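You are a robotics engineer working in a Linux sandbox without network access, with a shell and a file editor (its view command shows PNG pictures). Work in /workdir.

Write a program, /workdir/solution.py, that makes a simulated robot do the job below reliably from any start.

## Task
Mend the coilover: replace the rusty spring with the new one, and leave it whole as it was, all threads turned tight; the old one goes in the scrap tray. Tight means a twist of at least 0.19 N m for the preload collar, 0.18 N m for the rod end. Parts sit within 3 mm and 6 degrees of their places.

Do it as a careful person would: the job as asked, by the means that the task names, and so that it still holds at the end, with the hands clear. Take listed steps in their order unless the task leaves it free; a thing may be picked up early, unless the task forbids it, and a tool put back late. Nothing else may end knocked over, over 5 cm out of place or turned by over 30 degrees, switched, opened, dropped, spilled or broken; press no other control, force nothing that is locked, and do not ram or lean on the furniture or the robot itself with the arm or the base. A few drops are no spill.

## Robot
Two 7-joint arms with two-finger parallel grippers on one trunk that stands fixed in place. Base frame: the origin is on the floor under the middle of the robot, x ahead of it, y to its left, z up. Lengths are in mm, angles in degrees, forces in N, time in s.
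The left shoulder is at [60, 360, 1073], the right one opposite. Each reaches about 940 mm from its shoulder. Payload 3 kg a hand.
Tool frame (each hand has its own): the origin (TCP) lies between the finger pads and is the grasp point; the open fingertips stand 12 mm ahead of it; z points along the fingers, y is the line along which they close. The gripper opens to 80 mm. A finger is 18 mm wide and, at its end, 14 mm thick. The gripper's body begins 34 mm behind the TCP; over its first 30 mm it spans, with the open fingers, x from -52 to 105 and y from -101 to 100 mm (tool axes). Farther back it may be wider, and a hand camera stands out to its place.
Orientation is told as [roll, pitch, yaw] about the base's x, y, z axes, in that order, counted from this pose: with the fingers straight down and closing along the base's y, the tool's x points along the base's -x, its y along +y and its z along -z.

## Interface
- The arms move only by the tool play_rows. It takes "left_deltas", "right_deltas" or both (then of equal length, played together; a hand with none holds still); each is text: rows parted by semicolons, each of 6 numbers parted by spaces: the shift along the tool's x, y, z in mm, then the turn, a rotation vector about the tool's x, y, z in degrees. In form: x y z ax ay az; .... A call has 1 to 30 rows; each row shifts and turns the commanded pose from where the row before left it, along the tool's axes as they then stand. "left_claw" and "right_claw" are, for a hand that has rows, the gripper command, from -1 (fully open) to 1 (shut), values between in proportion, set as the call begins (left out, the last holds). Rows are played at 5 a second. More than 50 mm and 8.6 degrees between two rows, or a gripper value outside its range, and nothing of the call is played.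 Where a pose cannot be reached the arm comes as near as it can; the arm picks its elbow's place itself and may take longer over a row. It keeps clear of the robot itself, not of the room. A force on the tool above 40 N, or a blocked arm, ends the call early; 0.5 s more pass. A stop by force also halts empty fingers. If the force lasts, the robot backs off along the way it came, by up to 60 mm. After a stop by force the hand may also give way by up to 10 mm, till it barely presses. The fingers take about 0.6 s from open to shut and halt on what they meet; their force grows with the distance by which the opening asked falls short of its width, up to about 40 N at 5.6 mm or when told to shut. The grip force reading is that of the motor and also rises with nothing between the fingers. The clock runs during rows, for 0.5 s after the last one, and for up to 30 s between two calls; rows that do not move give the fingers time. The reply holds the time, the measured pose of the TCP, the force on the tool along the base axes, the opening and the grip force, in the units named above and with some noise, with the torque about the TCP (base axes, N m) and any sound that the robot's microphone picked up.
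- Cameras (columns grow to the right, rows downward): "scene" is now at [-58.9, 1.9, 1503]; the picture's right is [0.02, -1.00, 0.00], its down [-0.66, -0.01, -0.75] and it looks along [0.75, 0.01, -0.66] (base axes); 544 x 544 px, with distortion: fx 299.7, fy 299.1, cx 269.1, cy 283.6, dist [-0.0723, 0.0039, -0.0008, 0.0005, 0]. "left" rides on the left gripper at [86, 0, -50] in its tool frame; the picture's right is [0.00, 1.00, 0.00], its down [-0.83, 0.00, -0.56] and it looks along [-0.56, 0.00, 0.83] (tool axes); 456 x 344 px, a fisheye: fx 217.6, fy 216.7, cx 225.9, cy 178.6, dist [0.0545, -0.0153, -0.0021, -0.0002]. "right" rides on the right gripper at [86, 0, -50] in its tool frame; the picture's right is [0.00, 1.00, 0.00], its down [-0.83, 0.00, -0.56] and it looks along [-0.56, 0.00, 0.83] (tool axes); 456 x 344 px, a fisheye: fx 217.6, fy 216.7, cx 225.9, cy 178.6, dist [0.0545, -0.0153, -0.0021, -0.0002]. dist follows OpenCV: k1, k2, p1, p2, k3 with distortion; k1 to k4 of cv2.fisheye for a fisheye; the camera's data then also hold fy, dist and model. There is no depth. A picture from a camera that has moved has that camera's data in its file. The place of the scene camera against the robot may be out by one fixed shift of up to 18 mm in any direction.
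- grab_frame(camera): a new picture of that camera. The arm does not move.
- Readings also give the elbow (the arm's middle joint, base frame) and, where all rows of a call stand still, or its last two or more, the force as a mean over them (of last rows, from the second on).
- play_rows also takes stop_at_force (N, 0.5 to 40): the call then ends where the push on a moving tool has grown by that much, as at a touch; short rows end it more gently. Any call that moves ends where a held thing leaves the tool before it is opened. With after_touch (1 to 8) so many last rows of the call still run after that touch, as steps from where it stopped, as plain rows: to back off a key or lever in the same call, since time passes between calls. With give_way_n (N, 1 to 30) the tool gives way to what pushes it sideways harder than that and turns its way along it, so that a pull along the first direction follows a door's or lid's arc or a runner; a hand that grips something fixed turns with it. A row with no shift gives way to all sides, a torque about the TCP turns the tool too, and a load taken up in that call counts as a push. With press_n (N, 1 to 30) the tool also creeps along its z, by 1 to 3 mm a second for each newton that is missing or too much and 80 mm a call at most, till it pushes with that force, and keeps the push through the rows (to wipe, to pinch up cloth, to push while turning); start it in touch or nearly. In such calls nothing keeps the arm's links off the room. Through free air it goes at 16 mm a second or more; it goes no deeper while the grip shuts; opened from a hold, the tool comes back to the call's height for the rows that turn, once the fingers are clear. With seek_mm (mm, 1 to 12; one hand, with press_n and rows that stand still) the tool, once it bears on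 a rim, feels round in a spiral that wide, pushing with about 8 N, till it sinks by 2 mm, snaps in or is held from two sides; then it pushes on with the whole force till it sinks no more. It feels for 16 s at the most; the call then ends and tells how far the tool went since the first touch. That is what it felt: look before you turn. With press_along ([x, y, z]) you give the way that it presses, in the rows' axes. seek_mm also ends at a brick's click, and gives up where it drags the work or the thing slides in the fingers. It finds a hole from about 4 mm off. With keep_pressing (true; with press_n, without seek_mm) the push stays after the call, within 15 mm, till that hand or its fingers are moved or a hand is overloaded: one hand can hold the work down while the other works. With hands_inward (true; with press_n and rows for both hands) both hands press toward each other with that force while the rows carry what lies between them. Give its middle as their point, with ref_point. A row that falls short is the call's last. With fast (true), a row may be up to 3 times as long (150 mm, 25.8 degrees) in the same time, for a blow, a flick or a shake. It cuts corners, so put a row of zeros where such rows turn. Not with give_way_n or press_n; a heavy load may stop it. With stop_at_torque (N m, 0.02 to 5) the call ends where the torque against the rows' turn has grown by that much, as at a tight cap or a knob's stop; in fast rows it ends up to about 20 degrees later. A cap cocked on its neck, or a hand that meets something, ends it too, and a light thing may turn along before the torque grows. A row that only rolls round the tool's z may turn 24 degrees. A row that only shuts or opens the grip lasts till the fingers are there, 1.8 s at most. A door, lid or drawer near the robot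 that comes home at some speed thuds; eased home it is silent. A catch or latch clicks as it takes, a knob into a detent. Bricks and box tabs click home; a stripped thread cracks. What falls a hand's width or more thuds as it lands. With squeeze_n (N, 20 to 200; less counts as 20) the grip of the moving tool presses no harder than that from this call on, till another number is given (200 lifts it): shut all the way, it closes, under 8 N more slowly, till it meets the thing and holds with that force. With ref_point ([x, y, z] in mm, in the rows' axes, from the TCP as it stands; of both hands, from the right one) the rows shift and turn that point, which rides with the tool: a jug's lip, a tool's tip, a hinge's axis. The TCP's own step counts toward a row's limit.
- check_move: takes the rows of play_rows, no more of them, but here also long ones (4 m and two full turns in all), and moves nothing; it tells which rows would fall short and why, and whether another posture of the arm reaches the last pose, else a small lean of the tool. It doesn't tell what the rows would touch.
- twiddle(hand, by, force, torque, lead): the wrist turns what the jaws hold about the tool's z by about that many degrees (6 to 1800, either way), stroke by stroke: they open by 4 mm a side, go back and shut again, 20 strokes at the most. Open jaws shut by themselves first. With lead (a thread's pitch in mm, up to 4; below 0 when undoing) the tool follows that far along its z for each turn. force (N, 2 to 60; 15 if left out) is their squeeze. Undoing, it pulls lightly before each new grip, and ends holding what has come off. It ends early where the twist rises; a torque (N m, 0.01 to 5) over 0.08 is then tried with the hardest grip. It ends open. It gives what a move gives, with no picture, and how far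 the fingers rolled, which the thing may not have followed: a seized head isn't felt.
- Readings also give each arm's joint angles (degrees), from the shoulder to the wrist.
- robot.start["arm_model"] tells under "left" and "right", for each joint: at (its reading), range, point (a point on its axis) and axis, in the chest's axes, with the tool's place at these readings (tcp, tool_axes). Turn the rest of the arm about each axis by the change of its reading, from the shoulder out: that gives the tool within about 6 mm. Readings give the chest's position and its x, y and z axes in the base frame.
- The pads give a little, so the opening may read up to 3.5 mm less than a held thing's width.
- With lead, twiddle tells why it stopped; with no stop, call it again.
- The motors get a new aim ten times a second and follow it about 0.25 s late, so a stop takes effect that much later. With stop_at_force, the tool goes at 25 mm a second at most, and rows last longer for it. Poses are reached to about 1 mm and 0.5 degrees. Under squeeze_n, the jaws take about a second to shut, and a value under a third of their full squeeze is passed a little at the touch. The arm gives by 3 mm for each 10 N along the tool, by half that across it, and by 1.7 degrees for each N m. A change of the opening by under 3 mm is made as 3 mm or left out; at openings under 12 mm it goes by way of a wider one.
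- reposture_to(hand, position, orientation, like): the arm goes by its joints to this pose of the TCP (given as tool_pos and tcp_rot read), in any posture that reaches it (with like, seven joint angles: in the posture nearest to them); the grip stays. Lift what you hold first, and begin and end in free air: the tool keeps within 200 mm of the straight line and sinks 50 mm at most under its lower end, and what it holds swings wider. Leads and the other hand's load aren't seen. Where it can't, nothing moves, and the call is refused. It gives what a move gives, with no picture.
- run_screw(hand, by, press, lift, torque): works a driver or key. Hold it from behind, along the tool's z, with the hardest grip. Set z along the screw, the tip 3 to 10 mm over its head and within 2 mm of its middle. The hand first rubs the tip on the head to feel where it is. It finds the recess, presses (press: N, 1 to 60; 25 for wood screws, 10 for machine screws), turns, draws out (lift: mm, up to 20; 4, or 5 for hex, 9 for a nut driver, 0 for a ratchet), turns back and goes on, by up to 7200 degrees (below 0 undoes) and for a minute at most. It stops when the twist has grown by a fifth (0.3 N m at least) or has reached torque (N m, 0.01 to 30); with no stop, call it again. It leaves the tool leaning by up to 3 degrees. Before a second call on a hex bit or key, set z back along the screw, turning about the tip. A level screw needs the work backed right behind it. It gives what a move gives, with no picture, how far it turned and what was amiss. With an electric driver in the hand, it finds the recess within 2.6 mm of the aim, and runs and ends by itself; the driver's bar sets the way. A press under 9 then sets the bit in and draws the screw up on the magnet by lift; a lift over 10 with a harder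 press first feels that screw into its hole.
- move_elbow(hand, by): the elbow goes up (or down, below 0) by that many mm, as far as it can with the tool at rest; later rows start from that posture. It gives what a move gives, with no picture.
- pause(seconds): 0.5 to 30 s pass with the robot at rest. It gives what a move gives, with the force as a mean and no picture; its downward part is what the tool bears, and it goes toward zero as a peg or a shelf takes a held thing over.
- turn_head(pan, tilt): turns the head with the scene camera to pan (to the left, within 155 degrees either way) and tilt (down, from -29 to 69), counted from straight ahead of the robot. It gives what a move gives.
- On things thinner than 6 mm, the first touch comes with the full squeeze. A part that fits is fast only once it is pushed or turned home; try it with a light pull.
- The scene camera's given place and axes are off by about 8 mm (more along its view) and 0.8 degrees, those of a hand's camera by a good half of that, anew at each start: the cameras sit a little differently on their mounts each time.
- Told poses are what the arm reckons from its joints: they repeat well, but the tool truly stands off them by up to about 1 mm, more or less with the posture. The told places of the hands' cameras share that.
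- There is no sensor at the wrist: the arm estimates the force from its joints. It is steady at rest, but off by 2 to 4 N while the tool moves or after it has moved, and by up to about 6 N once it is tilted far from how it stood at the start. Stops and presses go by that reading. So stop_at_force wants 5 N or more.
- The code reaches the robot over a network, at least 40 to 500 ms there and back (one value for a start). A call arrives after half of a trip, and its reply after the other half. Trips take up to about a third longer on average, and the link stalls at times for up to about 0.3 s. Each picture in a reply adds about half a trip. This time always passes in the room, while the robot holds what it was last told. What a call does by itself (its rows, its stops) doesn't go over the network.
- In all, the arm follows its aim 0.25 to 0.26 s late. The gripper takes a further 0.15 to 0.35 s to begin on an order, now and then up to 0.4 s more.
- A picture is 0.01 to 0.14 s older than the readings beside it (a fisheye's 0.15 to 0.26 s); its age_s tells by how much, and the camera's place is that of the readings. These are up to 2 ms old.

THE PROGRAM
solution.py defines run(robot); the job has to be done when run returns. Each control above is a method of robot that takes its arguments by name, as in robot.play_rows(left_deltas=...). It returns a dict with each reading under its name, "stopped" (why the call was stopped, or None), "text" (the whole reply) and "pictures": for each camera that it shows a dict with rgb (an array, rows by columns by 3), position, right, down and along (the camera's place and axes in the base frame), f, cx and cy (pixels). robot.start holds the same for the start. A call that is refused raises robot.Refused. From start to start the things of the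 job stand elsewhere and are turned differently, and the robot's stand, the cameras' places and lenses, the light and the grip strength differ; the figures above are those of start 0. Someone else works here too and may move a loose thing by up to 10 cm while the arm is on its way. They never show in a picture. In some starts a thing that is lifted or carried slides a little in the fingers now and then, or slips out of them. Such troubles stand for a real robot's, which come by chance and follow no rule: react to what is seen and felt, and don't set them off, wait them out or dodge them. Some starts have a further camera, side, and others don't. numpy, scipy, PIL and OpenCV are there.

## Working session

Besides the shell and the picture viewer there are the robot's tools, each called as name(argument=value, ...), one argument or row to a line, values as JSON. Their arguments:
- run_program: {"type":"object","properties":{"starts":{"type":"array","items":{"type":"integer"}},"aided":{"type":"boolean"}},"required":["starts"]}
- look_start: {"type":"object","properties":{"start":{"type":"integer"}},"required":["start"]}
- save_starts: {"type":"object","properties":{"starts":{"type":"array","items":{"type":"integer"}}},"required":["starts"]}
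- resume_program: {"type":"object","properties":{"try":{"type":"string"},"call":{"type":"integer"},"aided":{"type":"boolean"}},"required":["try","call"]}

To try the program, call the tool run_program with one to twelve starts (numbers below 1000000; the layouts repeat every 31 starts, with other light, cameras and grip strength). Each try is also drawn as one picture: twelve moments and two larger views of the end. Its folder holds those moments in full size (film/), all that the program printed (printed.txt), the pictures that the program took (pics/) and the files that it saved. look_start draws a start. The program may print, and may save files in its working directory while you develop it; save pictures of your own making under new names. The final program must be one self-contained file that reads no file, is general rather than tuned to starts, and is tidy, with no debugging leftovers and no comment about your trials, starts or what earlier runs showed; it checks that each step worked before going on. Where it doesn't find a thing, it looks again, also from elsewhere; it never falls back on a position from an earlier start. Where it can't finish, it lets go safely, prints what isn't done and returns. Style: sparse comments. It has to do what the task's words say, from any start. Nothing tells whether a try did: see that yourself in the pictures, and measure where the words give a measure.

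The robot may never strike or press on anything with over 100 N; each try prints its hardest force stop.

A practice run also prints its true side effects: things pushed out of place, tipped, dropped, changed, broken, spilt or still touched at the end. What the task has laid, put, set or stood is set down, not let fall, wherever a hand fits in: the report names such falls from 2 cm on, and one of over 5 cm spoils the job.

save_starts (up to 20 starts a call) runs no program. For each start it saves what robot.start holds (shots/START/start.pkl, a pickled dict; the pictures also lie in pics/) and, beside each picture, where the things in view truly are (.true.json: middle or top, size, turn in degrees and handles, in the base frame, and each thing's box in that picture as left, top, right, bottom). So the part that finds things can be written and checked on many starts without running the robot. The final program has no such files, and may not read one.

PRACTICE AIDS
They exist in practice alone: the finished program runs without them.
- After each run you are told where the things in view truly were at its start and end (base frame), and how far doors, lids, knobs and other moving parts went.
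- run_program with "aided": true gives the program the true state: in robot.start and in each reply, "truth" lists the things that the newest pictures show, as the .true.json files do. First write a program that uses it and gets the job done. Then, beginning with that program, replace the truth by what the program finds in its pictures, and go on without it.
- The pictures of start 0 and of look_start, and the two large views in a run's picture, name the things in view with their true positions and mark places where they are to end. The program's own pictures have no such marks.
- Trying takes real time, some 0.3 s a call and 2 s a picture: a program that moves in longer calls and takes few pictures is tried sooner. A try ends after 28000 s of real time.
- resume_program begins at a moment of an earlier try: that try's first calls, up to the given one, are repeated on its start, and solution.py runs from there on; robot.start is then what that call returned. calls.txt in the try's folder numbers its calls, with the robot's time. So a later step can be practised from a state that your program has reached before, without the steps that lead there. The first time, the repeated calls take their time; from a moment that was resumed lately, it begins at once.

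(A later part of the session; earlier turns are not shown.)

```bash
cd /workdir && cat src/60_job.py
```

```text
def apart(name, A, B):
    ends = [0 * Z, 2 * MODELS[name].middle]
    return norm(apply(A, ends) - apply(B, ends), axis=1).max()


def opening(width):
    return float(np.interp(width, [26, 28, 43, 53], [36, 44, 54, 80]))


def is_hidden(place, tool, obstacles):
    return obstacles.query(np.linspace(apply(tool, CAMERA), place, 25)[:-3])[0].min() < 10


class Handler:
    """Finds, takes, carries and sets down loose parts."""

    def __init__(self, robot):
        self.robot, self.arm = robot, Arm(robot)
        self.bench = self.held = None
        self.last_seen, self.not_at, self.failed = {}, [], []

    @property
    def part(self):
        return self.arm.pose @ self.hold

    def check_grip(self):
        if self.held and self.arm.gap < self.width - 5:
            self.arm.jaws(0)
            if self.arm.gap < self.width / 3:
                name, self.held = self.held, None
                self.last_seen[name] = self.part
                raise Retry(f'the {name} slipped out of the fingers')

    def lose(self, name):
        self.last_seen[name] = self.bench.where.pop(name)
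        self.not_at.append(apply(self.last_seen[name], MODELS[name].middle))

    def move(self, *stations, step=40, **options):
        done = self.arm.move(*stations, step=min(step, 16) if self.held else step, **options)
        self.check_grip()
        return done

    def feel(self, goal):
        """Move gently; whether the goal was reached without a touch."""
        step = np.clip(norm(at(goal) - at(self.arm.pose)) / 12, 0.6, 4)
        return self.move(goal, step=step, stop_at_force=6)

    def go(self, goal, gap):
        if not self.travel(goal, gap):
            raise Retry('the arm finds no clear way')

    def travel(self, goal, gap=None, then=()):
        """Go to goal clear of everything; False if there is no such way, or none on to the poses in then."""
        bench, start = self.bench, self.arm.pose
        obstacles = bench.obstacles()
        load = apply(self.hold, MODELS[self.held].cloud) if self.held else None

        def room(T):
            widest = max(gap or 0, self.arm.gap)
            return bench.room(obstacles, T, widest if gap is None or norm(at(T) - at(start)) < 100 else gap, load)

        needed = [min(room(T), 20) - 2 for T in (start, goal)]
        if needed[1] < -6:
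            return False

        def is_free(T):
            away = [n + 0.25 * (norm((at(T) - at(end))[:2]) + norm(turn_of(inv(end) @ T)))
                    for n, end in zip(needed, (start, goal))]
            return stretch(T) < REACH + 3 and room(T) > min(20, *away) - 1

        overhang = max(T[2, 3] - apply(T, [12 * Z] if load is None else load)[:, 2].min() for T in (start, goal))
        heights = np.arange(bench.level + 130 + overhang, bench.level + 430, 25)
        refused = 0
        for height in [0] * int(norm((at(goal) - at(start))[:2]) < 40) + list(heights):
            for slant in (0.7, 0.5, 0.3, 0) if self.held and not refused else (0,):
                vias = route(start, goal, height, slant)
                if all(map(is_free, self.arm.path(vias + [goal], 15, 8))):
                    break
            else:
                continue
            if self.arm.can([*vias, goal, *then]):
                legs = [vias, [goal]] if goal[2, 3] < min(height, heights[0]) - 30 else [vias + [goal]]
                for leg in legs:
                    if not self.move(*leg, gap=gap):
                        raise Retry('the arm was stopped on its way')
                    if leg is vias:
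                        self.watch_out()
                return True
            refused += 1
            if refused == 2:
                break
        return False

    def watch_out(self):
        """Before going down, see that the new spring, which is tall and loose, has not been moved."""
        before = self.bench.where.get(NEW)
        if before is not None and not self.bench.on_damper(before) and self.recognise(NEW, [self.arm.look()]):
            if apart(NEW, before, self.bench.where[NEW]) > 15:
                raise Retry('the new spring has moved')

    def vantages(self, place):
        bench = self.bench
        around = at(bench.rig) + [[-150, -60, 0], [0, -220, 0], [-20, 160, 0], [-200, -330, 0]]
        for height, turns in ((270, (0, 70)), (330, (-50, 140))):
            for target in [np.minimum(place, [900, 100, 0]), *around]:
                for yaw in bearing(target - SHOULDER) + np.array(turns):
                    T = hand([*target[:2], bench.level + height], yaw, 8)
                    yield within_reach(T @ frame(70 * X))

    def recognise(self, name, views, strictness=1):
        """Whether the views show the part; its pose is noted if they do."""
        bench, proof = self.bench, MODELS[name].proof
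        known = bench.where.get(name)
        last = self.last_seen.get(name) if known is None else known
        T, quality = None, 0
        if last is not None and bench.on_damper(last):
            starts = [raised(bench.home(name), h) for h in (0, 6)] if known is None else [known]
            T, quality = bench.on_axis(name, starts, views)
        elif known is not None:
            T, quality = bench.match(name, known, views)
        seen = quality >= strictness * proof
        if not seen or (name == END and tilt(T) > 45):
            around = (at(T), 30) if seen else (at(last), 140) if len(views) == 1 else (SHOULDER, 990)
            other, rival = bench.on_bench(name, views, *around, self.not_at)
            if rival >= max(proof, quality):
                T, seen = other, True
        if seen:
            bench.where[name] = T
        return seen

    def locate(self, name):
        """Look for a part whose place isn't known, from one side after another."""
        if name in self.bench.where:
            return
        views = []
        for T in self.vantages(at(self.last_seen.get(name, self.bench.rig))):
            if self.travel(T, None if self.held else 80):
                views.append(self.arm.look())
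                if len(views) > 1 and self.recognise(name, views[-2:]) and self.bears_out(name):
                    return
        self.not_at = []
        raise Retry(f'the {name} is nowhere to be seen')

    def bears_out(self, name):
        """Whether a small part still shows when seen from close above."""
        if name not in (SEAT, END):
            return True
        bench = self.bench
        place, obstacles = apply(bench.where[name], MODELS[name].middle), bench.obstacles(name)
        poses = [within_reach(hand(place, yaw, lean) @ frame([-20, 0, -back]))
                 for lean, back in ((0, 80), (30, 80), (0, 200)) for yaw in AROUND]
        above = min(poses, key=lambda T: self.effort(obstacles, T, self.arm.gap, 0) + 5 * is_hidden(place, T, obstacles)
                    + norm(at(T) - place) / 30)
        if not self.travel(above):
            return True
        views = [self.arm.look()]
        if not self.recognise(name, views, 0.85):
            self.lose(name)
            return False
        if name == SEAT and bench.on_damper(bench.where[SEAT]):
            bench.where[SEAT], _ = bench.on_axis(SEAT, [way_up(bench.where[SEAT], views, 0.1)], views)
        return True

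    def confirm(self, name):
        """Look at the part anew, and begin again if it is no longer about where it was."""
        before = self.bench.where[name]
        if not self.recognise(name, [self.arm.look()], 0.65):
            self.lose(name)
            raise Retry(f'the {name} is not where it was')
        now = self.bench.where[name]
        twins = [now @ turn(a * Z) for a in (FACES if name == END else [0])]
        now = self.bench.where[name] = least_turned(before, twins)
        if apart(name, before, now) > 10:
            self.arm.rise(30)
            self.bears_out(name)
            raise Retry(f'the {name} has moved')

    def effort(self, obstacles, T, gap, rise, askew=0.2):
        """How awkward it is to work at this tool pose and to rise from it; inf if it can't be done."""
        lean, far = 180 - tilt(T), max(stretch(T), stretch(raised(T, rise)))
        if abs(T[2, 1]) > askew or lean > 95 or far > REACH + 3 or abs(twist_of(T)) > TWIST:
            return np.inf
        room = min(self.bench.room(obstacles, raised(T, h), gap) for h in (0, 20, 45))
        if room < 0:
            return np.inf
        outward = T[:3, 2] @ unit((at(T) - SHOULDER) * [1, 1, 0])
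        strain = lean / 40 + abs(twist_of(T) + 43) / 100 + 3 * ramp(outward, 0.6, 0.9) + ramp(far, 700, REACH)
        return strain + 1.6 * abs(T[2, 1]) / askew + 3 * ramp(room, 20, 0)

    def placings(self, name, hold, gap, goals):
        """The goals that can be served with the part held like this, easiest first."""
        obstacles = self.bench.obstacles(name)

        def cost(goal):
            T = goal @ inv(hold)
            swing = abs(twist_of(T) - twist_of(self.arm.pose))
            return self.effort(obstacles, T, gap, self.bench.lift(name, goal)) + max(swing - 50, 0) / 50

        return [goal for goal in sorted(goals, key=cost) if cost(goal) < np.inf]

    def pick(self, name, choices, goals):
        """Grip the part so that it can be brought to one of the goals; False if no grasp allows that."""
        bench, T = self.bench, self.bench.where[name]
        obstacles, rise = bench.obstacles(name), max(bench.lift(name, T), 40)

        def cost(grasp):
            tool = T @ grasp.pose
            failures = sum(np.allclose(tool, tried, atol=[0.3, 0.3, 0.3, 8]) for tried in self.failed)
            hidden = not bench.on_damper(T) and is_hidden(apply(T, MODELS[name].middle), raised(tool, 40), obstacles)
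            return self.effort(obstacles, tool, opening(grasp.width), rise) + 5 * failures + 3 * hidden

        usable = (g for g in sorted(choices, key=cost)
                  if cost(g) < np.inf and self.placings(name, inv(g.pose), opening(g.width), goals))
        for grasp in islice(usable, 10):
            if self.travel(raised(T @ grasp.pose, 40), opening(grasp.width), [T @ grasp.pose]):
                self.failed.append(T @ grasp.pose)
                self.close_on(name, grasp)
                self.failed, self.not_at = [], []
                return True
        return False

    def close_on(self, name, grasp):
        arm, where = self.arm, self.bench.where

        def aim():
            if name != END or arm.pose[2, 0] > -0.3:  # a level camera cannot tell how far off so small a part is
                self.confirm(name)
            spins = FACES if name == END else range(360)
            return least_turned(arm.pose, [where[name] @ turn(a * Z) @ grasp.pose for a in spins])

        T = aim()
        arm.move(frame([*at(T)[:2], arm.pose[2, 3]], T[:3, :3]))
        if self.feel(raised(T, 3)):
            T = aim()
            self.feel(raised(T, 2.5))
            if not self.feel(raised(T, -4 * grasp.touch)):
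                arm.move(raised(arm.pose, 1.2))
        if norm(at(arm.pose) - at(T)) > 4.6:
            arm.rise(30)
            self.bears_out(name)
            raise Retry(f'the fingers do not get down to the {name}')
        arm.jaws(0)
        if not -4 < arm.gap - grasp.width < 1.5:
            arm.jaws(opening(grasp.width))
            self.lose(name)
            raise Retry(f'the fingers did not get their grip on the {name}')
        offset = at(inv(T) @ arm.pose) * [1, 0, not grasp.touch]
        self.hold = frame(-offset) @ inv(T) @ where.pop(name)
        self.held, self.width, self.slid = name, grasp.width, False
        self.sighting = self.gauge(self.hold, arm.look())
        if name in (NEW, OLD):
            self.hold = self.sighting[0]

    def gauge(self, hold, view, doubt=1):
        """The held part's pose in the tool's frame, and how well it fits."""
        x, y, z = view.tool[:3, :3].T
        T = view.tool @ hold
        turns = [2 * doubt * y] + [x, 4 * T[:3, 2]] * (self.held in (NEW, OLD))
        T, quality = fit(MODELS[self.held], T, [view], [doubt * x, 0.5 * y, doubt * z], turns, (4 * doubt, 4, 3))
        return inv(view.tool) @ T, quality

    def has_slid(self):
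        """Look at the held part; whether it has shifted in the fingers since the last look."""
        if self.held == SEAT and self.width > 50:  # held by its rim, too little of it shows
            return False
        view, (before, reference) = self.arm.look(), self.sighting
        now, quality = self.gauge(before, view)
        if quality < 0.7 * reference:
            slides = [frame(shift) for shift in grid([-8, 0, 8], [0], [-4, 4, 11, 18])]
            slides += [about(5 * Z, turn(angle * Y)) for angle in range(-63, 64, 9)]
            far = best(self.gauge(slide @ before, view, 3) for slide in slides)
            if far[1] > 1.2 * quality:
                now, quality = far
        if apart(self.held, before, now) < 2.2:
            return False
        self.hold, self.sighting, self.slid = now, (now, quality), True
        return True

    def lift_off(self):
        if not self.move(raised(self.arm.pose, self.bench.lift(self.held, self.part)), step=10):
            raise Retry(f'the {self.held} does not come free')

    def carry(self, goals):
        """Bring the held part over the easiest of the goals, and return that goal."""
        name = self.held
        for _ in range(4):
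            for goal in self.placings(name, self.hold, opening(self.width), goals)[:12]:
                T = goal @ inv(self.hold)
                if self.travel(raised(T, self.bench.lift(name, goal)), then=[T]):
                    break
            else:
                break
            if not self.has_slid():
                return goal
        raise Retry(f'the {name} cannot be brought to its place as it is held')

    def lower(self, goal, beyond=4):
        """Lower the held part until it touches; how far above the goal that is."""
        self.feel(raised(goal, -beyond) @ inv(self.hold))
        return self.part[2, 3] - goal[2, 3]

    def release(self):
        self.bench.where[self.held], self.held = self.part, None
        self.arm.jaws(opening(self.width))
        self.arm.rise(40)

    def set_down(self, goals):
        name = self.held
        for _ in range(3):
            goal = self.carry(goals)
            short = self.lower(goal, 7)
            if short < 20 if self.bench.on_damper(goal) else -6 < short < 12 and not self.has_slid():
                self.release()
                self.bench.where[name] = goal
                return
            self.lift_off()
        raise Retry(f'the {name} does not come to rest where it should')

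    def parking(self, name):
        spot = self.bench.free_spot(name)
        return [frame(spot) @ turn(a * Z) for a in AROUND]

    def stagings(self, name):
        """Sets of goals from which the part is easier to take: upright, or else a step toward that."""
        upright = self.parking(name)
        yield upright
        if name == SEAT:
            for way in (np.eye(4), MODELS[SEAT].flip):
                yield [self.bench.home(SEAT) @ turn(a * Z) @ way for a in AROUND]
        else:
            spot, spins = at(upright[0]), FACES if name == END else range(0, 360, 5)
            ends = [np.eye(4)] if name == END else [np.eye(4), MODELS[name].flip]
            yield [frame(spot) @ turn((bearing(SHOULDER - spot) - bearing(rest[:, 2])) * Z) @ rest @ end @ turn(s * Z)
                   for rest in MODELS[name].rests[1:] for end in ends for s in spins]

    def strokes(self, name):
        """Tool poses behind the part, each with a shift that pushes it toward open ground; the best first."""
        bench, points = self.bench, apply(self.bench.where[name], MODELS[name].points)
        everything, others = bench.obstacles(), bench.obstacles(name)
        foot = np.r_[points.mean(0)[:2], points[:, 2].min()]
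        walls = cKDTree(others.data[others.data[:, 2] > foot[2] + 3, :2])
        leans = np.r_[[0 * Z], ring(20, 0, 8), ring(35, 0, 10), ring(48, 0, 12)]
        tips = [raised(turn(lean) @ hand(FINGERTIP * Z, yaw), norm(lean) / 5) for lean in leans for yaw in AROUND[::2]]
        outward = bench.free_spot(name) - foot
        for way in sorted(ring(1, 0, 24), key=lambda way: -way @ outward)[:16]:
            clearance = walls.query((foot + np.outer(range(0, 90, 2), way))[:, :2])[0]
            if clearance.min() < np.clip(clearance[0], 6, MODELS[name].points[:, 0].max()) - 2:
                continue
            heel = foot + ((points - foot) @ way).min() * way
            behind = [frame(heel - gap * way) @ tip for gap in (13, 24) for tip in tips]
            rated = [(self.effort(everything, T, 0, 40, 1), T) for T in behind]
            for length in (80, 50):
                able = [(effort + sum(self.effort(others, frame(s * length * way) @ T, 0, 40, 1) for s in (0.5, 1)), T)
                        for effort, T in rated if effort < np.inf]
                yield from ((T, length * way) for effort, T in sorted(able, key=itemgetter(0))[:2] if effort < np.inf)

    def rake(self, name):
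        """Push a part that no grip can get at with the shut fingers; False if that can't be done either."""
        for T, shift in islice(self.strokes(name), 8):
            if self.travel(raised(T, 40), 0, [T, frame(shift) @ T]):
                self.feel(raised(T, -8))
                self.move(raised(self.arm.pose, 2))
                self.move(frame(shift) @ self.arm.pose, step=4, stop_at_force=10)
                self.last_seen[name] = frame(at(self.arm.pose) - at(T)) @ self.bench.where.pop(name)
                self.move(frame(40 * Z - shift / 10) @ self.arm.pose, step=15)
                return True
        return False

    def draw_in(self, name):
        """Pinch a spring that lies far out by its last coil and slide it nearer; False if that can't be done."""
        T = self.bench.where[name]
        tip = min(apply(T, [0 * Z, 2 * MODELS[name].middle]), key=lambda end: norm(end - SHOULDER))
        inward = unit((SHOULDER - tip) * [1, 1, 0])
        swing = wrap(bearing(inward) - bearing(T[:, 2]), 180)
        goals = [frame(shift) @ about(tip, turn((swing + a) * Z)) @ T
                 for shift in ring(50, 0, 12, bearing(inward))[[0, 1, -1]] for a in (0, 15, -15)]
        if name not in (NEW, OLD) or abs(T[2, 2]) > 0.5 or not self.pick(name, BY_COIL, goals):
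            return False
        for goal in self.placings(name, self.hold, opening(self.width), goals)[:1]:
            self.feel(raised(goal, 2) @ inv(self.hold))
        self.release()
        self.last_seen[name] = self.bench.where.pop(name)
        return True

    def take(self, name, goals):
        """Grip the part for fitting it at one of the goals, regrasping by way of the bench where needed."""
        for _ in range(6):
            self.locate(name)
            if self.pick(name, FITTING[name], goals):
                return
            for staged in self.stagings(name):
                if self.pick(name, SHIFTING[name], staged):
                    self.lift_off()
                    self.set_down(staged)
                    break
            else:
                if not (self.draw_in(name) or self.rake(name)):
                    self.lose(name)
                    break
        raise Retry(f'no grip on the {name} is within reach')

    def unwind(self):
        """Go back to an ordinary posture, high over the bench, if the forearm has wound up."""
        arm, high = self.arm, self.bench.level + 390
        if abs(arm.joints[4]) > 110:
            arm.rise(high - arm.pose[2, 3])
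            if arm.pose[2, 3] > high - 20:
                arm.reposture([620, -320, high])
                self.check_grip()

    def clear_hand(self):
        """Put down whatever is held, and get the fingers out from among the things."""
        if self.held:
            self.has_slid()
            self.lift_off()
            self.unwind()
            for staged in self.stagings(self.held):
                if self.placings(self.held, self.hold, opening(self.width), staged):
                    return self.set_down(staged)
            raise Retry(f'the {self.held} cannot be set down as it is held')
        if self.bench:
            self.arm.jaws(max(36, self.arm.gap + 3))
            self.arm.rise(30)
            self.unwind()
```

```bash
cd /workdir && cat src/70_steps.py
```

```text
class Mechanic(Handler):
    """The steps of the repair."""

    def __init__(self, robot):
        super().__init__(robot)
        self.views = []

    def stow_left_arm(self):
        here = frame(self.robot.start['left_tool_pos']) @ turn(180 * Y)
        step = apply(inv(here), [480, 380, 1200]) / 10
        self.robot.play_rows(left_deltas=rows_text([[*step, 0, 0, 0]] * 10))

    def find_seat(self, views):
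        """The spring seat, told from other gold things by the rusty spring under it."""
        model = MODELS[SEAT]
        layers = [np.dstack([view.colours['gold'] * view.clear, view.clear]) for view in views]
        places = grid(range(500, 980, 8), range(-700, 200, 8), range(820, 1040, 8))
        for T in search(model, [np.eye(4)], places, views, layers):
            T, quality = fit(model, T, views, 4 * np.eye(3))
            below = at(T) - np.outer(range(20, 90, 5), Z)
            if quality > 0.15 and max(sample(view.colours['rust'], view.project(below)).mean() for view in views) > 0.3:
                return T

    def add_view(self, T):
        if self.arm.can([T]):
            self.arm.move(T, gap=80)
            self.views.append(self.arm.look())

    def recalibrate(self):
        trim = calibrate(self.views)
        if trim is None:
            raise Retry('the pictures have too little in common to calibrate the camera')
        self.arm.trim, self.arm.gains = trim, balance(self.views[:3])
        for view in self.views:
            view.gains = self.arm.gains

    def survey(self):
        self.bench, self.views, seat = None, [], None
        lookouts = (-420, 75, 20), (-250, 10, 0), (-60, -55, 20), (-560, 0, 10), (60, 40, 10), (-300, 10, 30)
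        for y, yaw, lean in lookouts:
            self.add_view(hand([640, y, 1120], yaw, lean))
            if len(self.views) >= 3:
                self.recalibrate()
                seat = self.find_seat(self.views)
                if seat is not None:
                    break
        else:
            raise Retry('the coilover is nowhere to be seen')
        wide, ahead = len(self.views), bearing(at(seat) - SHOULDER)
        for yaw, lean in ((0, 30), (160, 0), (80, 0), (-90, 0)):
            self.add_view(within_reach(hand(at(seat) + 95 * Z, ahead + yaw, lean) @ frame(-lean * Z), 3))
        self.recalibrate()
        self.bench = self.lay_out(seat, self.views[wide:])
        error = self.feel_height()
        self.arm.trim[:3] -= error * (inv(self.views[0].told) @ self.views[0].tool)[:3, 2]
        for view in self.views:
            view.adjust(self.arm.trim)
        level = self.bench.level + error
        self.bench = self.lay_out(raised(self.bench.where[SEAT], error), self.views[wide:])
        self.bench.rig[2, 3] = level
        self.heading = bearing(self.bench.where[END][:, 0])
        self.bench.chart(self.views)
        for name in (NEW, TRAY):
            if not self.recognise(name, self.views[:wide]):
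                self.locate(name)

    def lay_out(self, seat, near):
        seat, quality = fit(MODELS[SEAT], seat, near, 3 * np.eye(3), reaches=(12, 4, 3))
        if len(near) < 2 or quality < 0.15:
            raise Retry('the coilover cannot be seen from close by')
        rigs = [raised(seat, -HOME[SEAT]) @ turn(a * Z) for a in range(-90, 90, 15)]
        bench = Bench(best(fit(PLATE, T, self.views, [], [6 * Z], (8, 3)) for T in rigs)[0])
        end, quality = bench.on_axis(END, [bench.home(END)], near)
        if quality < 0.25:
            raise Retry('the rod end cannot be made out')
        bench.where.update({SEAT: seat, END: end, OLD: bench.home(OLD)})
        return bench

    def feel_height(self):
        """Touch the top of the rod end; how far that stands over its home."""
        place = apply(self.bench.home(END), 2 * MODELS[END].middle)
        top = hand(place + FINGERTIP * Z, bearing(place - SHOULDER))
        self.go(raised(top, 20), 0)
        if self.feel(raised(top, -8)):
            self.lose(END)
            raise Retry('the rod end is not on the rod')
        height = self.arm.pose[2, 3] - top[2, 3]
        self.move(raised(self.arm.pose, 20))
        return height

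    def eye_pose(self, height, yaw):
        """The tool pose that grips the rod end when it stands this high over its home."""
        return hand(at(self.bench.home(END)) + (height + FITTING[END][0].pose[2, 3]) * Z, yaw)

    def eye_yaw(self, heading, low):
        """The tool yaw that meets the eye's faces, within half a turn above this twist of the wrist."""
        low += middle_yaw(at(self.bench.rig))
        return low + (heading - low) % 180

    def reach_eye(self, low):
        """Grip the rod end on the rod, noting its height over its home and the tool's yaw."""
        where = self.bench.where
        self.height = self.feel_height()
        where[END][2, 3] = self.bench.home(END)[2, 3] + self.height
        self.yaw = self.eye_yaw(bearing(where[END][:, 0]), low)
        self.go(self.eye_pose(self.height + 40, self.yaw), 40)
        self.confirm(END)
        self.yaw += wrap(bearing(where[END][:, 0]) - self.yaw, 180)
        self.move(self.eye_pose(self.height + 30, self.yaw))
        if not self.feel(self.eye_pose(self.height, self.yaw)):
            raise Retry('the fingers do not get down to the rod end')
        self.grip_eye()

    def grip_eye(self):
        self.arm.jaws(0)
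        if not 9 < self.arm.gap < 13.5:
            raise Retry('the fingers did not close on the faces of the rod end')

    def wind_up(self, way, needed):
        """Take a new grip on the eye unless the wrist can turn this far already; how far it can then turn."""
        room = TWIST - way * (self.yaw - middle_yaw(at(self.bench.rig)))
        if room >= needed:
            return room
        self.move(self.eye_pose(self.height, self.yaw), gap=40)
        self.arm.roll(-180 * way, rise=0)
        self.yaw -= 180 * way
        self.grip_eye()
        return room + 180

    def turn_eye(self, angle, **stops):
        """Screw the gripped rod end, stroke by stroke; whether it went all the way."""
        way, done = np.sign(angle), True
        while done and abs(angle) > 0.5:
            stroke = way * min(abs(angle), self.wind_up(way, min(abs(angle), 40)))
            done = self.arm.roll(stroke, **stops)
            if not done:
                stroke += wrap(bearing(-self.arm.pose[:, 0]) - self.yaw - stroke)
            self.yaw, self.height, angle = self.yaw + stroke, self.height + stroke / 360 * PITCH, angle - stroke
        return done

    def is_caught(self):
        """Raise the gripped rod end a little; whether the damper, which stands loose, rises with it."""
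        arm = self.arm
        before = arm.look()
        arm.play([[0, 0, -3.5, 0, 0, 0]] * 2 + 2 * arm.REST)
        self.check_grip()
        seat = before.clear * before.cover([apply(self.bench.home(SEAT), ring(32, 10))], 8)
        change = abs(arm.look().colours['gold'] - before.colours['gold']) > 0.6
        caught = (seat * change).sum() < 0.03 * (seat * before.colours['gold']).sum()
        if caught:
            arm.play([[0, 0, 3.5, 0, 0, 0]] * 2)
        return caught

    def is_off(self, name):
        self.locate(name)
        return not self.bench.on_damper(self.bench.where[name])

    def remove_end(self):
        if self.is_off(END):
            return
        self.reach_eye(-TWIST)
        self.turn_eye(max((THREAD - self.height) / PITCH * 360 - 110, 0))
        for _ in range(6):
            self.turn_eye(self.wind_up(1, 130))  # in one stroke, so that the grip never opens on a free part
            if not self.is_caught():
                break
        else:
            raise Retry('the rod end does not come off')
        del self.bench.where[END]
        self.held, self.hold, self.width = END, inv(FITTING[END][0].pose), FITTING[END][0].width
        self.sighting = self.gauge(self.hold, self.arm.look())
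        self.lift_off()
        self.set_down(self.parking(END))

    def shake_off(self, is_down, wiggles):
        """Raise the held part a little, and wiggle it for as long as the part below it comes along."""
        start = self.arm.pose
        for wiggle in [[8 * Z]] + wiggles:
            self.move(*[frame(shift) @ start for shift in wiggle], step=6)
            self.move(raised(start, 16), step=6)
            if is_down():
                return
        self.feel(start)
        self.release()
        raise Retry('two parts stay stuck together')

    def spring_is_down(self, before):
        """Whether the top coil, which lay against the held seat in the view before, has left it."""
        T = before.tool @ self.hold
        coil, seat = (before.cover([apply(T, points)]) for points in (drum(26, -2, 6), MODELS[SEAT].points))
        change = abs(np.log(self.arm.look().smooth.mean(2) / before.smooth.mean(2))) > 0.4
        return np.average(change, weights=before.clear * coil * (1 - seat)) > 0.2

    def remove_seat(self):
        if self.is_off(SEAT):
            return
        goals = self.parking(SEAT)
        self.take(SEAT, goals)
        if self.bench.on_damper(self.part):
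            before, across = self.arm.look(), np.outer([1, -1, 1, -1, 0], self.arm.pose[:3, 1])
            self.shake_off(lambda: self.spring_is_down(before), [size * across + 11 * Z for size in (4, 5, 6, 8)])
        self.lift_off()
        self.set_down(goals)

    def guide_is_down(self):
        """Whether the white guide, and not the red collar, shows beneath the raised spring."""
        view = self.arm.look()
        top = view.project(apply(self.bench.home(OLD), [ring(radius, -1.5, 72) for radius in (21, 23, 25)]))
        shown = sample(view.clear * (1 - view.cover([apply(self.part, drum(28.5, -3, 40))])), top)
        white, red = ((shown * sample(view.colours[colour], top)).sum() for colour in ('steel', 'red'))
        return white > 3 * red + 0.2 * shown.sum()

    def in_tray(self, T):
        return (abs(apply(inv(self.bench.where[TRAY]) @ T, MODELS[OLD].hull))[:, :2] < [60, 85]).all()

    def tray_goals(self):
        tray = self.bench.where[TRAY]
        spots = sorted(apply(tray, grid([-14, 0, 14], [-36, -18, 0, 18, 36], [3])),
                       key=lambda p: norm(p - SHOULDER) + 0.02 * norm(p - at(tray)) ** 2)
        others = cKDTree(self.bench.obstacles(OLD).data[:, :2])
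        spot = max(spots, key=lambda p: min(others.query(p[:2])[0], 38))
        return [frame(spot) @ turn(a * Z) for a in AROUND]

    def scrap_spring(self):
        self.locate(TRAY)
        if self.is_off(OLD) and self.in_tray(self.bench.where[OLD]):
            return
        self.take(OLD, self.tray_goals())
        if self.bench.on_damper(self.part):
            sizes = (2, 18), (2.5, 12), (3, 20), (3.5, 8), (4, 16)
            self.shake_off(self.guide_is_down, [ring(radius, level, 4)[[0, 2, 1, 3] * 2] for radius, level in sizes])
        self.lift_off()
        self.carry(self.tray_goals())
        if not self.recognise(TRAY, [self.arm.look()]):
            self.lose(TRAY)
            self.locate(TRAY)
        self.set_down(self.tray_goals())
        self.confirm(OLD)
        if not self.in_tray(self.bench.where[OLD]):
            raise Retry('the rusty spring is not in the tray')

    def is_home(self, name):
        T = self.bench.where[name]
        ways_up = [T] if name == SEAT else [T, T @ MODELS[name].flip]
        return min(apart(name, T, self.bench.home(name)) for T in ways_up) < 4

    def slide_on(self, name):
        """Fit a part that drops over the damper's rod."""
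        bench = self.bench
        self.locate(name)
        if self.is_home(name):
            return
        goals = [bench.home(name) @ turn(a * Z) for a in AROUND]
        self.take(name, goals)
        self.lift_off()
        goal = self.carry(goals)
        by_rim = name == SEAT and self.width > 50
        if by_rim:  # the fingers would meet the spring
            goal = raised(goal, 19)
        if name == NEW and self.lower(goal, -25) < 27:
            self.has_slid()
        for shift in np.r_[[0 * Z], ring(1.5, 0, 4), ring(3, 0, 6, 30), ring(4.5, 0, 8)]:
            self.move(frame(shift + (self.part[2, 3] - goal[2, 3] + 1) * Z) @ goal @ inv(self.hold))
            if self.lower(frame(shift) @ goal) < (2.1 if name == NEW else 1.5):
                break
            if self.has_slid():
                raise Retry(f'the {name} slid in the fingers')
        else:
            raise Retry(f'the {name} does not go down to its place')
        self.release()
        self.confirm(name)
        if (by_rim and not self.bears_out(name)) or not self.is_home(name):
            raise Retry(f'the {name} does not sit in its place')

    def start_end(self):
        """Set the rod end on the rod and turn it until the thread has caught."""
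        bench, arm = self.bench, self.arm
        yaw = self.eye_yaw(self.heading + CLAMPING, -30)
        goals = [self.eye_pose(THREAD, yaw) @ inv(g.pose) for g in FITTING[END]]
        self.take(END, goals)
        self.lift_off()
        goal = self.carry(goals)
        if self.slid:
            raise Retry('the rod end slid in the fingers')
        seat, _ = fit(MODELS[SEAT], bench.where[SEAT], [arm.look()], [X, Y])
        for shift in np.r_[[0 * Z] * 2, ring(1.5, 0, 4)] + (at(seat) - at(goal)) * [1, 1, 0]:
            self.move(frame(shift + 6 * Z) @ goal @ inv(self.hold))
            if abs(self.lower(frame(shift) @ goal) - 0.5) < 2.5 and not self.has_slid():
                angle = -min(twist_of(arm.pose) + TWIST, 200)
                arm.play([[0, 0, 1.5, 0, 0, 0]])
                arm.roll(angle, step=12)
                self.check_grip()
                if self.is_caught():
                    return self.release()
            self.move(raised(arm.pose, 6))
            if self.has_slid() or self.slid:
                break
        raise Retry('the thread of the rod end does not catch')

    def feel_twist(self):
        """Turn the rod end on by 12 degrees; how much more twist that takes than the same turn with open jaws."""
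        arm, torques = self.arm, []
        for _ in range(4):
            self.turn_eye(-3)
            torques.append(arm.torque)
        arm.jaws(40)
        arm.roll(12)
        for _ in range(4):
            arm.roll(-3)
            torques.append(-arm.torque)
        return sum(torques) / 4

    def tighten(self):
        """Screw the rod end down by half turns that end facing as it did before, and by less once it begins to bite."""
        self.reach_eye(TWIST - 180)
        angle = (self.height - 0.4) / PITCH * 360
        angle += wrap(self.yaw - angle - self.heading + 2, 180)
        for _ in range(12):
            self.turn_eye(-max(angle - 12, 0), stop_at_torque=0.8)
            twist = self.feel_twist()
            if twist > TIGHT:
                break
            angle = 18 if twist > 0.16 else 180
            self.grip_eye()
        else:
            raise Retry('the rod end does not get tight')
        self.bench.where[END] = self.bench.home(END) @ turn((self.yaw - bearing(self.bench.rig[:, 0])) * Z)
        self.arm.rise(45)
        if abs(self.feel_height()) > 1:
            raise Retry('the rod end binds before it is down')

    def refit_end(self):
        if self.is_off(END):
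            self.start_end()
        self.tighten()

    def check_tray(self):
        """Both the tray and the rusty spring are loose, so see that the one is still in the other."""
        self.locate(TRAY)
        if any(self.travel(T, 80) for T in self.vantages(at(self.bench.where[TRAY]))):
            view = self.arm.look()
            for name in (TRAY, OLD):
                if name in self.bench.where and not self.recognise(name, [view], 0.65):
                    self.lose(name)
        self.scrap_spring()

    def attempt(self, step):
        for again in range(12):
            try:
                if again:
                    self.clear_hand()
                step()
                return True
            except Exception as trouble:
                print(f'Held up: {trouble}.')
        return False

    def withdraw(self):
        """Let go safely and take the hand out of the way."""
        if not self.attempt(self.clear_hand) and self.held:
            self.arm.move(raised(self.arm.pose, self.bench.level - self.arm.pose[2, 3]), step=4, stop_at_force=6)
            self.release()
        if self.bench:
            self.attempt(lambda: self.travel(hand([560, -300, self.bench.level + 380]), 80))

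    def steps(self):
        return [('find the coilover, the new spring and the tray', self.survey),
                ('take off the rod end', self.remove_end),
                ('take off the spring seat', self.remove_seat),
                ('put the rusty spring in the tray', self.scrap_spring),
                ('fit the new spring', lambda: self.slide_on(NEW)),
                ('refit the spring seat', lambda: self.slide_on(SEAT)),
                ('refit and tighten the rod end', self.refit_end),
                ('see that the rusty spring is still in the tray', self.check_tray)]


def run(robot):
    mechanic = Mechanic(robot)
    mechanic.attempt(mechanic.stow_left_arm)
    steps = mechanic.steps()
    while steps and mechanic.attempt(steps[0][1]):
        steps.pop(0)
    mechanic.withdraw()
    print('Not done: ' + '; '.join(name for name, _ in steps) + '.' if steps else 'The coilover is mended.')
```

View /workdir/runs/068_start200004/film.png

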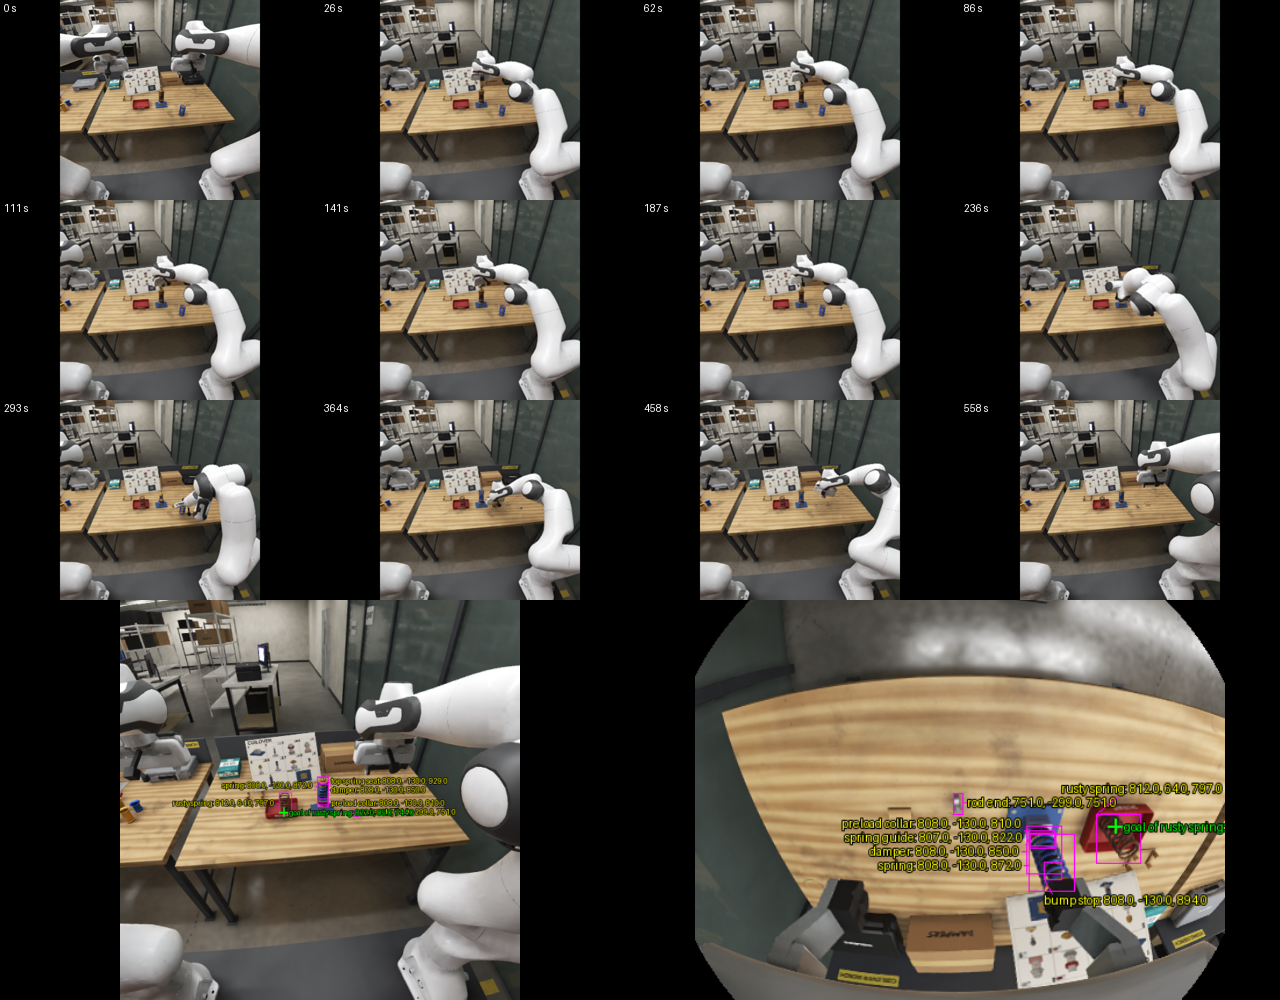

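```bash
cd /workdir && cat tmp/calls.py tmp/shots.py && wc -l runs/068_start200004/calls.txt && ls runs/068_start200004/pics | tail -5 && ls runs/068_start200004/pics | wc -l && cat src/20_models.py src/40_arm.py
```

```text
import sys
L=[l.split() for l in open('/workdir/runs/%s/calls.txt'%sys.argv[1])]
t=0;o=[]
for n,tt,_,k in L:
    d=float(tt)-t;t=float(tt)
    o.append({'p':'%.1f'%d,'c':'c','g':'G%s'%n}.get(k[0],k))
print(' '.join(o[int(sys.argv[2]):int(sys.argv[3])]))
import glob,json,sys
from PIL import Image,ImageDraw
r=sys.argv[1]; want=[int(a) for a in sys.argv[2:]]
L=[l.split() for l in open('/workdir/runs/%s/calls.txt'%r)]
G=[int(l[0]) for l in L if l[3]=='grab_frame']
F=sorted(glob.glob('/workdir/runs/%s/pics/*right.json'%r))[1:]
M=Image.new('RGB',(342*3,258*((len(want)+2)//3)))
for i,g in enumerate(want):
    f=F[G.index(g)]; j=json.load(open(f)); print(g,[round(v) for v in j['position']],[round(v,2) for v in j['along']])
    im=Image.open(f[:-4]+'png').resize((342,258)); ImageDraw.Draw(im).text((3,3),str(g),fill='yellow'); M.paste(im,(342*(i%3),258*(i//3)))
M.save('/workdir/tmp/m.png')
325 runs/068_start200004/calls.txt
354_right.png
356_right.json
356_right.png
358_right.json
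358_right.png
174
class Model:
    """Shells of convex pieces, with the rims that show from below and from above.
    The origin is the middle of the foot and z points up. proof is the least fit that counts as seen."""

    def __init__(self, colour, proof, shells, spins=(0,), falls=(), rims=((), ())):
        self.colour, self.proof, self.shells, self.spins, self.rims = colour, proof, shells, spins, rims
        self.points = np.concatenate([piece for shell in shells for piece in shell])
        self.cloud = self.points[np.unique(np.rint(self.points / 6), axis=0, return_index=True)[1]]
        ways = np.r_[ring(1, 0, 12), ring(1, 1, 12, 15), ring(1, -1, 12, 15), [Z, -Z]]
        self.hull = self.points[np.unique((self.points @ ways.T).argmax(0))]
        self.middle = self.points[:, 2].max() / 2 * Z
        self.flip = about(self.middle, turn(180 * X))
        self.rests = [np.eye(4)]
        for fall in falls:
            T = turn(fall) @ frame(-self.middle)
            self.rests.append(frame(-self.lowest(T) * Z) @ T)

    def lowest(self, T):
        return apply(T, self.points)[:, 2].min()


def wire(low, high, turns):
    loop = apply(frame(23.6 * X) @ turn(90 * X), ring(3, 0, 12))
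    loops = [apply(turn(360 * turns * s * Z), loop) + (low + s * (high - low)) * Z
             for s in np.linspace(0, 1, 24 * turns + 1)]
    return [np.r_[a, b] for a, b in zip(loops, loops[1:])]


NEW, OLD, SEAT, END, TRAY = 'new spring', 'rusty spring', 'spring seat', 'rod end', 'scrap tray'
COIL = [wire(3, 3, 1) + wire(3.5, 104.7, 6) + wire(105, 105, 1)]
SPIGOT, FLANGE, BOSS = np.r_[ring(17.4, 0), drum(19.5, 2.5, 6.4)], drum(26.2, 6.4, 10.5), drum(14, 10.5, 19)
EYE = np.r_[apply(frame(30 * Z) @ turn(90 * X), drum(12.8, -5, 5)), grid([-6.5, 6.5], [-5, 5], [16])]
MODELS = {
    NEW: Model('blue', 0.28, COIL, range(0, 360, 60), [90 * X]),
    OLD: Model('rust', 0.22, COIL, range(0, 360, 60), [90 * X]),
    SEAT: Model('gold', 0.2, [[SPIGOT], [FLANGE], [BOSS]], rims=([ring(5.8, 6.4), ring(15.2, 0)], [ring(5.25, 19)])),
    END: Model('steel', 0.32, [[drum(7.8, 0, 16, 6, 30)], [EYE], [EYE[EYE[:, 1] > 0]], [EYE[EYE[:, 1] < 0]]],
               range(0, 180, 30), [96 * X, 78 * Y]),
    TRAY: Model('red', 0.25, [[fence(59, 84, [0, 20, 40])]]),
}
PLATE = Model('blue', 0.2, [[fence(46, 62, [0, 10])]])
BLOCK = fence(21, 28, range(0, 55, 9))
DAMPER = np.concatenate([ring(np.interp(z, [80, 88, 142, 165, 166], [27, 17, 17, 11, 5]), z, 18)
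                         for z in range(58, 209, 6)])
RIG = np.r_[DAMPER, BLOCK, grid(np.linspace(-46, 46, 19), np.linspace(-62, 62, 25), [4, 10])]
HOME = {NEW: 79, OLD: 79, SEAT: 180.3, END: 199.3}  # height of each part's foot over the bench
ROD_TIP, THREAD, PITCH = 208, 7.5, 1.25
CLAMPING = 92  # the turn from meeting the seat to being tight
TIGHT = 0.27  # N m; the 0.18 asked for, with a margin for the noise of the reading

Grasp = namedtuple('Grasp', 'pose width touch')


def grasps(height, leans, spins, width, pad=(0, 0), touch=False):
    """Tool poses in the part's frame that put the point pad (tool x, z) on its axis at this height."""
    return [Grasp(hand(height * Z, spin, lean) @ frame([-pad[0], 0, -pad[1]]), width, touch)
            for lean in leans for spin in spins]


def at_either_end(choices):
    return choices + [g._replace(pose=MODELS[NEW].flip @ g.pose) for g in choices]


AROUND, FACES, RIM = range(0, 360, 15), (0, 180), (90, 270)
BY_END = at_either_end(grasps(93, (35, 42, 50, 0, -20), AROUND, 53) + grasps(98, (57,), AROUND, 53, (-3, 6)))
BY_COIL = at_either_end(grasps(105, (40, -60), AROUND, 53, (7, 10.5)))
BY_SIDE = [g for height in (20, 54, 88) for g in grasps(height, (-130, -90, -50, 90), AROUND, 53)]
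BY_TIP = grasps(105, (50, 57), AROUND, 53, (-9.5, 14.5))
FITTING = {NEW: BY_END, OLD: BY_END,
           SEAT: grasps(24.2, (0,), AROUND, 28, touch=True),
           END: grasps(31.5, (0,), FACES, 12)}
SHIFTING = {NEW: BY_END + BY_SIDE + BY_TIP, OLD: BY_END + BY_SIDE,
            SEAT: FITTING[SEAT] + grasps(8.5, (0, 30), AROUND, 53, (2, 5.5), True)
            + grasps(8.5, (180, -150), AROUND, 53, (2, 3.5), True) + grasps(8.5, (90,), AROUND, 53, (-7.5, 4)),
            END: FITTING[END] + grasps(31.5, (0, 35, -35), RIM, 26)
            + grasps(31, (32, -46, 78, -78), FACES, 12, (0, 3))
            + grasps(31, (-62, 130), RIM, 26, (5.5, 8), True) + grasps(31, (-96, 96), RIM, 26, (0, 7), True)}


SHOULDER = np.array([60, -360, 1073.0])
REACH, TWIST, FINGERTIP, CAMERA = 713, 155, 12.5, (86, 0, -50)
# Balls (x, y, z, radius) around the hand and around one finger, in the tool's frame.
HAND = np.array([[0, y, z, 24] for y in range(-80, 81, 20) for z in (-55, -82)]
                + [[0, 0, z, 50] for z in (-135, -170, -205, -240)]
                + [[-48, y, z, 7] for y in (-11, 11) for z in (-48, -62, -75)]
                + [[x, y, z, 9] for x, z in ((88, -56), (98, -68), (80, -68)) for y in (-12, 12)]
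                + [[55, 0, -80, 12], [0, -75, -135, 27]], float)
FINGER = np.array([[x, 7, z, 7.5] for x in (-4, 4) for z in (6, -2)] + [[0, 15, -14, 9], [0, 19, -27, 10]], float)


def lean_of(T):
    return unit(np.cross(T[:3, 2], Z)) * (180 - tilt(T))


def middle_yaw(place):
    return bearing(place - SHOULDER) + 43


def twist_of(T):
    """The tool's yaw, counted from the middle of the wrist's range."""
    return wrap(bearing(-(turn(-lean_of(T)) @ T)[:, 0]) - middle_yaw(at(T)))


def wrist_of(T):
    knuckle = at(T) - 207 * T[:3, 2]
    axle = unit(np.cross(T[:3, 2], SHOULDER - knuckle))
    return knuckle + 88 * np.cross(axle, T[:3, 2]), axle


def stretch(T):
    return norm(wrist_of(T)[0] - SHOULDER)


def within_reach(T, spare=15):
    inward = unit((SHOULDER - at(T)) * [1, 1, 0])
    for _ in range(4):
        T = frame(inward * max(0, stretch(T) - REACH + spare)) @ T
    return T


def balls(T, gap):
    """Centres and radii of balls around the fingers (first), the hand, the wrist and the forearm."""
    finger = FINGER + [0, gap / 2, 0, 0]
    tool = np.r_[finger, finger * [1, -1, 1, 1], HAND]
    wrist, axle = wrist_of(T)
    back = unit(unit(SHOULDER - wrist) + 0.25 * Z)
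    arm = [wrist + a * axle + b * back for a in (-10, 25, 60) for b in (0, 60, 120)]
    return np.r_[apply(T, tool[:, :3]), arm], np.r_[tool[:, 3], [58] * len(arm)]


def line(start, goal, step=40, swing=8):
    a, b = (np.r_[at(T), lean_of(T), twist_of(T) + middle_yaw(at(T))] for T in (start, goal))
    d = b - a
    n = int(max(norm(d[:3]) / step, (norm(d[3:6]) + abs(d[6])) / swing)) + 1
    return [motion(s[:6]) @ hand(0 * Z, s[6]) for s in np.linspace(a, b, n + 1)[1:]]


def route(start, goal, height, slant):
    """Stations at this height over both ends; the one over a low end is drawn along the way by the share slant."""
    vias = []
    for T, other in ((start, goal), (goal, start)):
        if T[2, 3] < height - 1:
            near, far = (raised(end, height - end[2, 3]) for end in (T, other))
            way = [near] + line(near, far, 5) * int(T[2, 3] < other[2, 3] - 80)
            vias.append(within_reach(way[int(slant * len(way))], 3))
    return vias


def rows_text(rows):
    return '; '.join(' '.join(f'{v:.3f}' for v in row) for row in rows)


class Arm:
    """The right arm; it alone reaches the coilover."""

    REST = [np.zeros(6)]

    def __init__(self, robot):
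        self.robot, self.trim, self.gains = robot, np.zeros(6), np.ones(3)
        self.read(robot.start)

    def read(self, reply):
        axes = Rotation.from_euler('xyz', reply['right_tcp_rot'], degrees=True).as_matrix()
        self.pose = frame(reply['right_tool_pos'], axes) @ turn(180 * Y)
        self.gap, self.torque = reply['right_finger_gap'], reply['right_ft_torque'][2]
        self.joints = reply['right_joint angles']

    def play(self, rows, gap=None, **stops):
        """Whether all the rows were played to their end."""
        if gap is not None:
            stops['right_claw'] = float(np.clip(1 - gap / 40, -1, 1))
        for i in range(0, len(rows), 30):
            reply = self.robot.play_rows(right_deltas=rows_text(rows[i:i + 30]), **stops)
            self.read(reply)
            if reply['stopped'] or 'out of reach' in reply['text']:
                return False
        return True

    def rows(self, poses):
        steps = [inv(a) @ b for a, b in zip([self.pose] + poses, poses)]
        return [np.r_[at(step), turn_of(step)] for step in steps]

    def path(self, stations, step=40, swing=8):
        return [T for a, b in zip([self.pose] + stations, stations) for T in line(a, b, step, swing)]

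    def can(self, stations):
        try:
            reply = self.robot.check_move(right_deltas=rows_text(self.rows(self.path(stations, 150, 24))))
        except self.robot.Refused:
            return False
        return 'every row is in reach' in reply['text']

    def move(self, *stations, step=40, **options):
        return self.play(self.rows(self.path(list(stations), step)) + 2 * self.REST, **options)

    def rise(self, height):
        self.move(within_reach(raised(self.pose, height), 0), step=15)

    def roll(self, angle, step=23, rise=PITCH, **options):
        """Turn about the upright tool's axis, rising by so much for each turn."""
        n = int(abs(angle) / step) + 1
        return self.play([[0, 0, -angle / 360 * rise / n, 0, 0, -angle / n]] * n, **options)

    def reposture(self, place):
        self.read(self.robot.reposture_to(hand='right', position=[float(v) for v in place], orientation=[0, 0, 0],
                                          like=list(self.robot.start['right_joint angles'])))

    def jaws(self, gap):
        self.play(self.REST, gap)

    def look(self):
        picture = self.robot.grab_frame(camera='right')['pictures']['right']
        return View(picture, self.pose, self.gap, self.trim, self.gains)
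```

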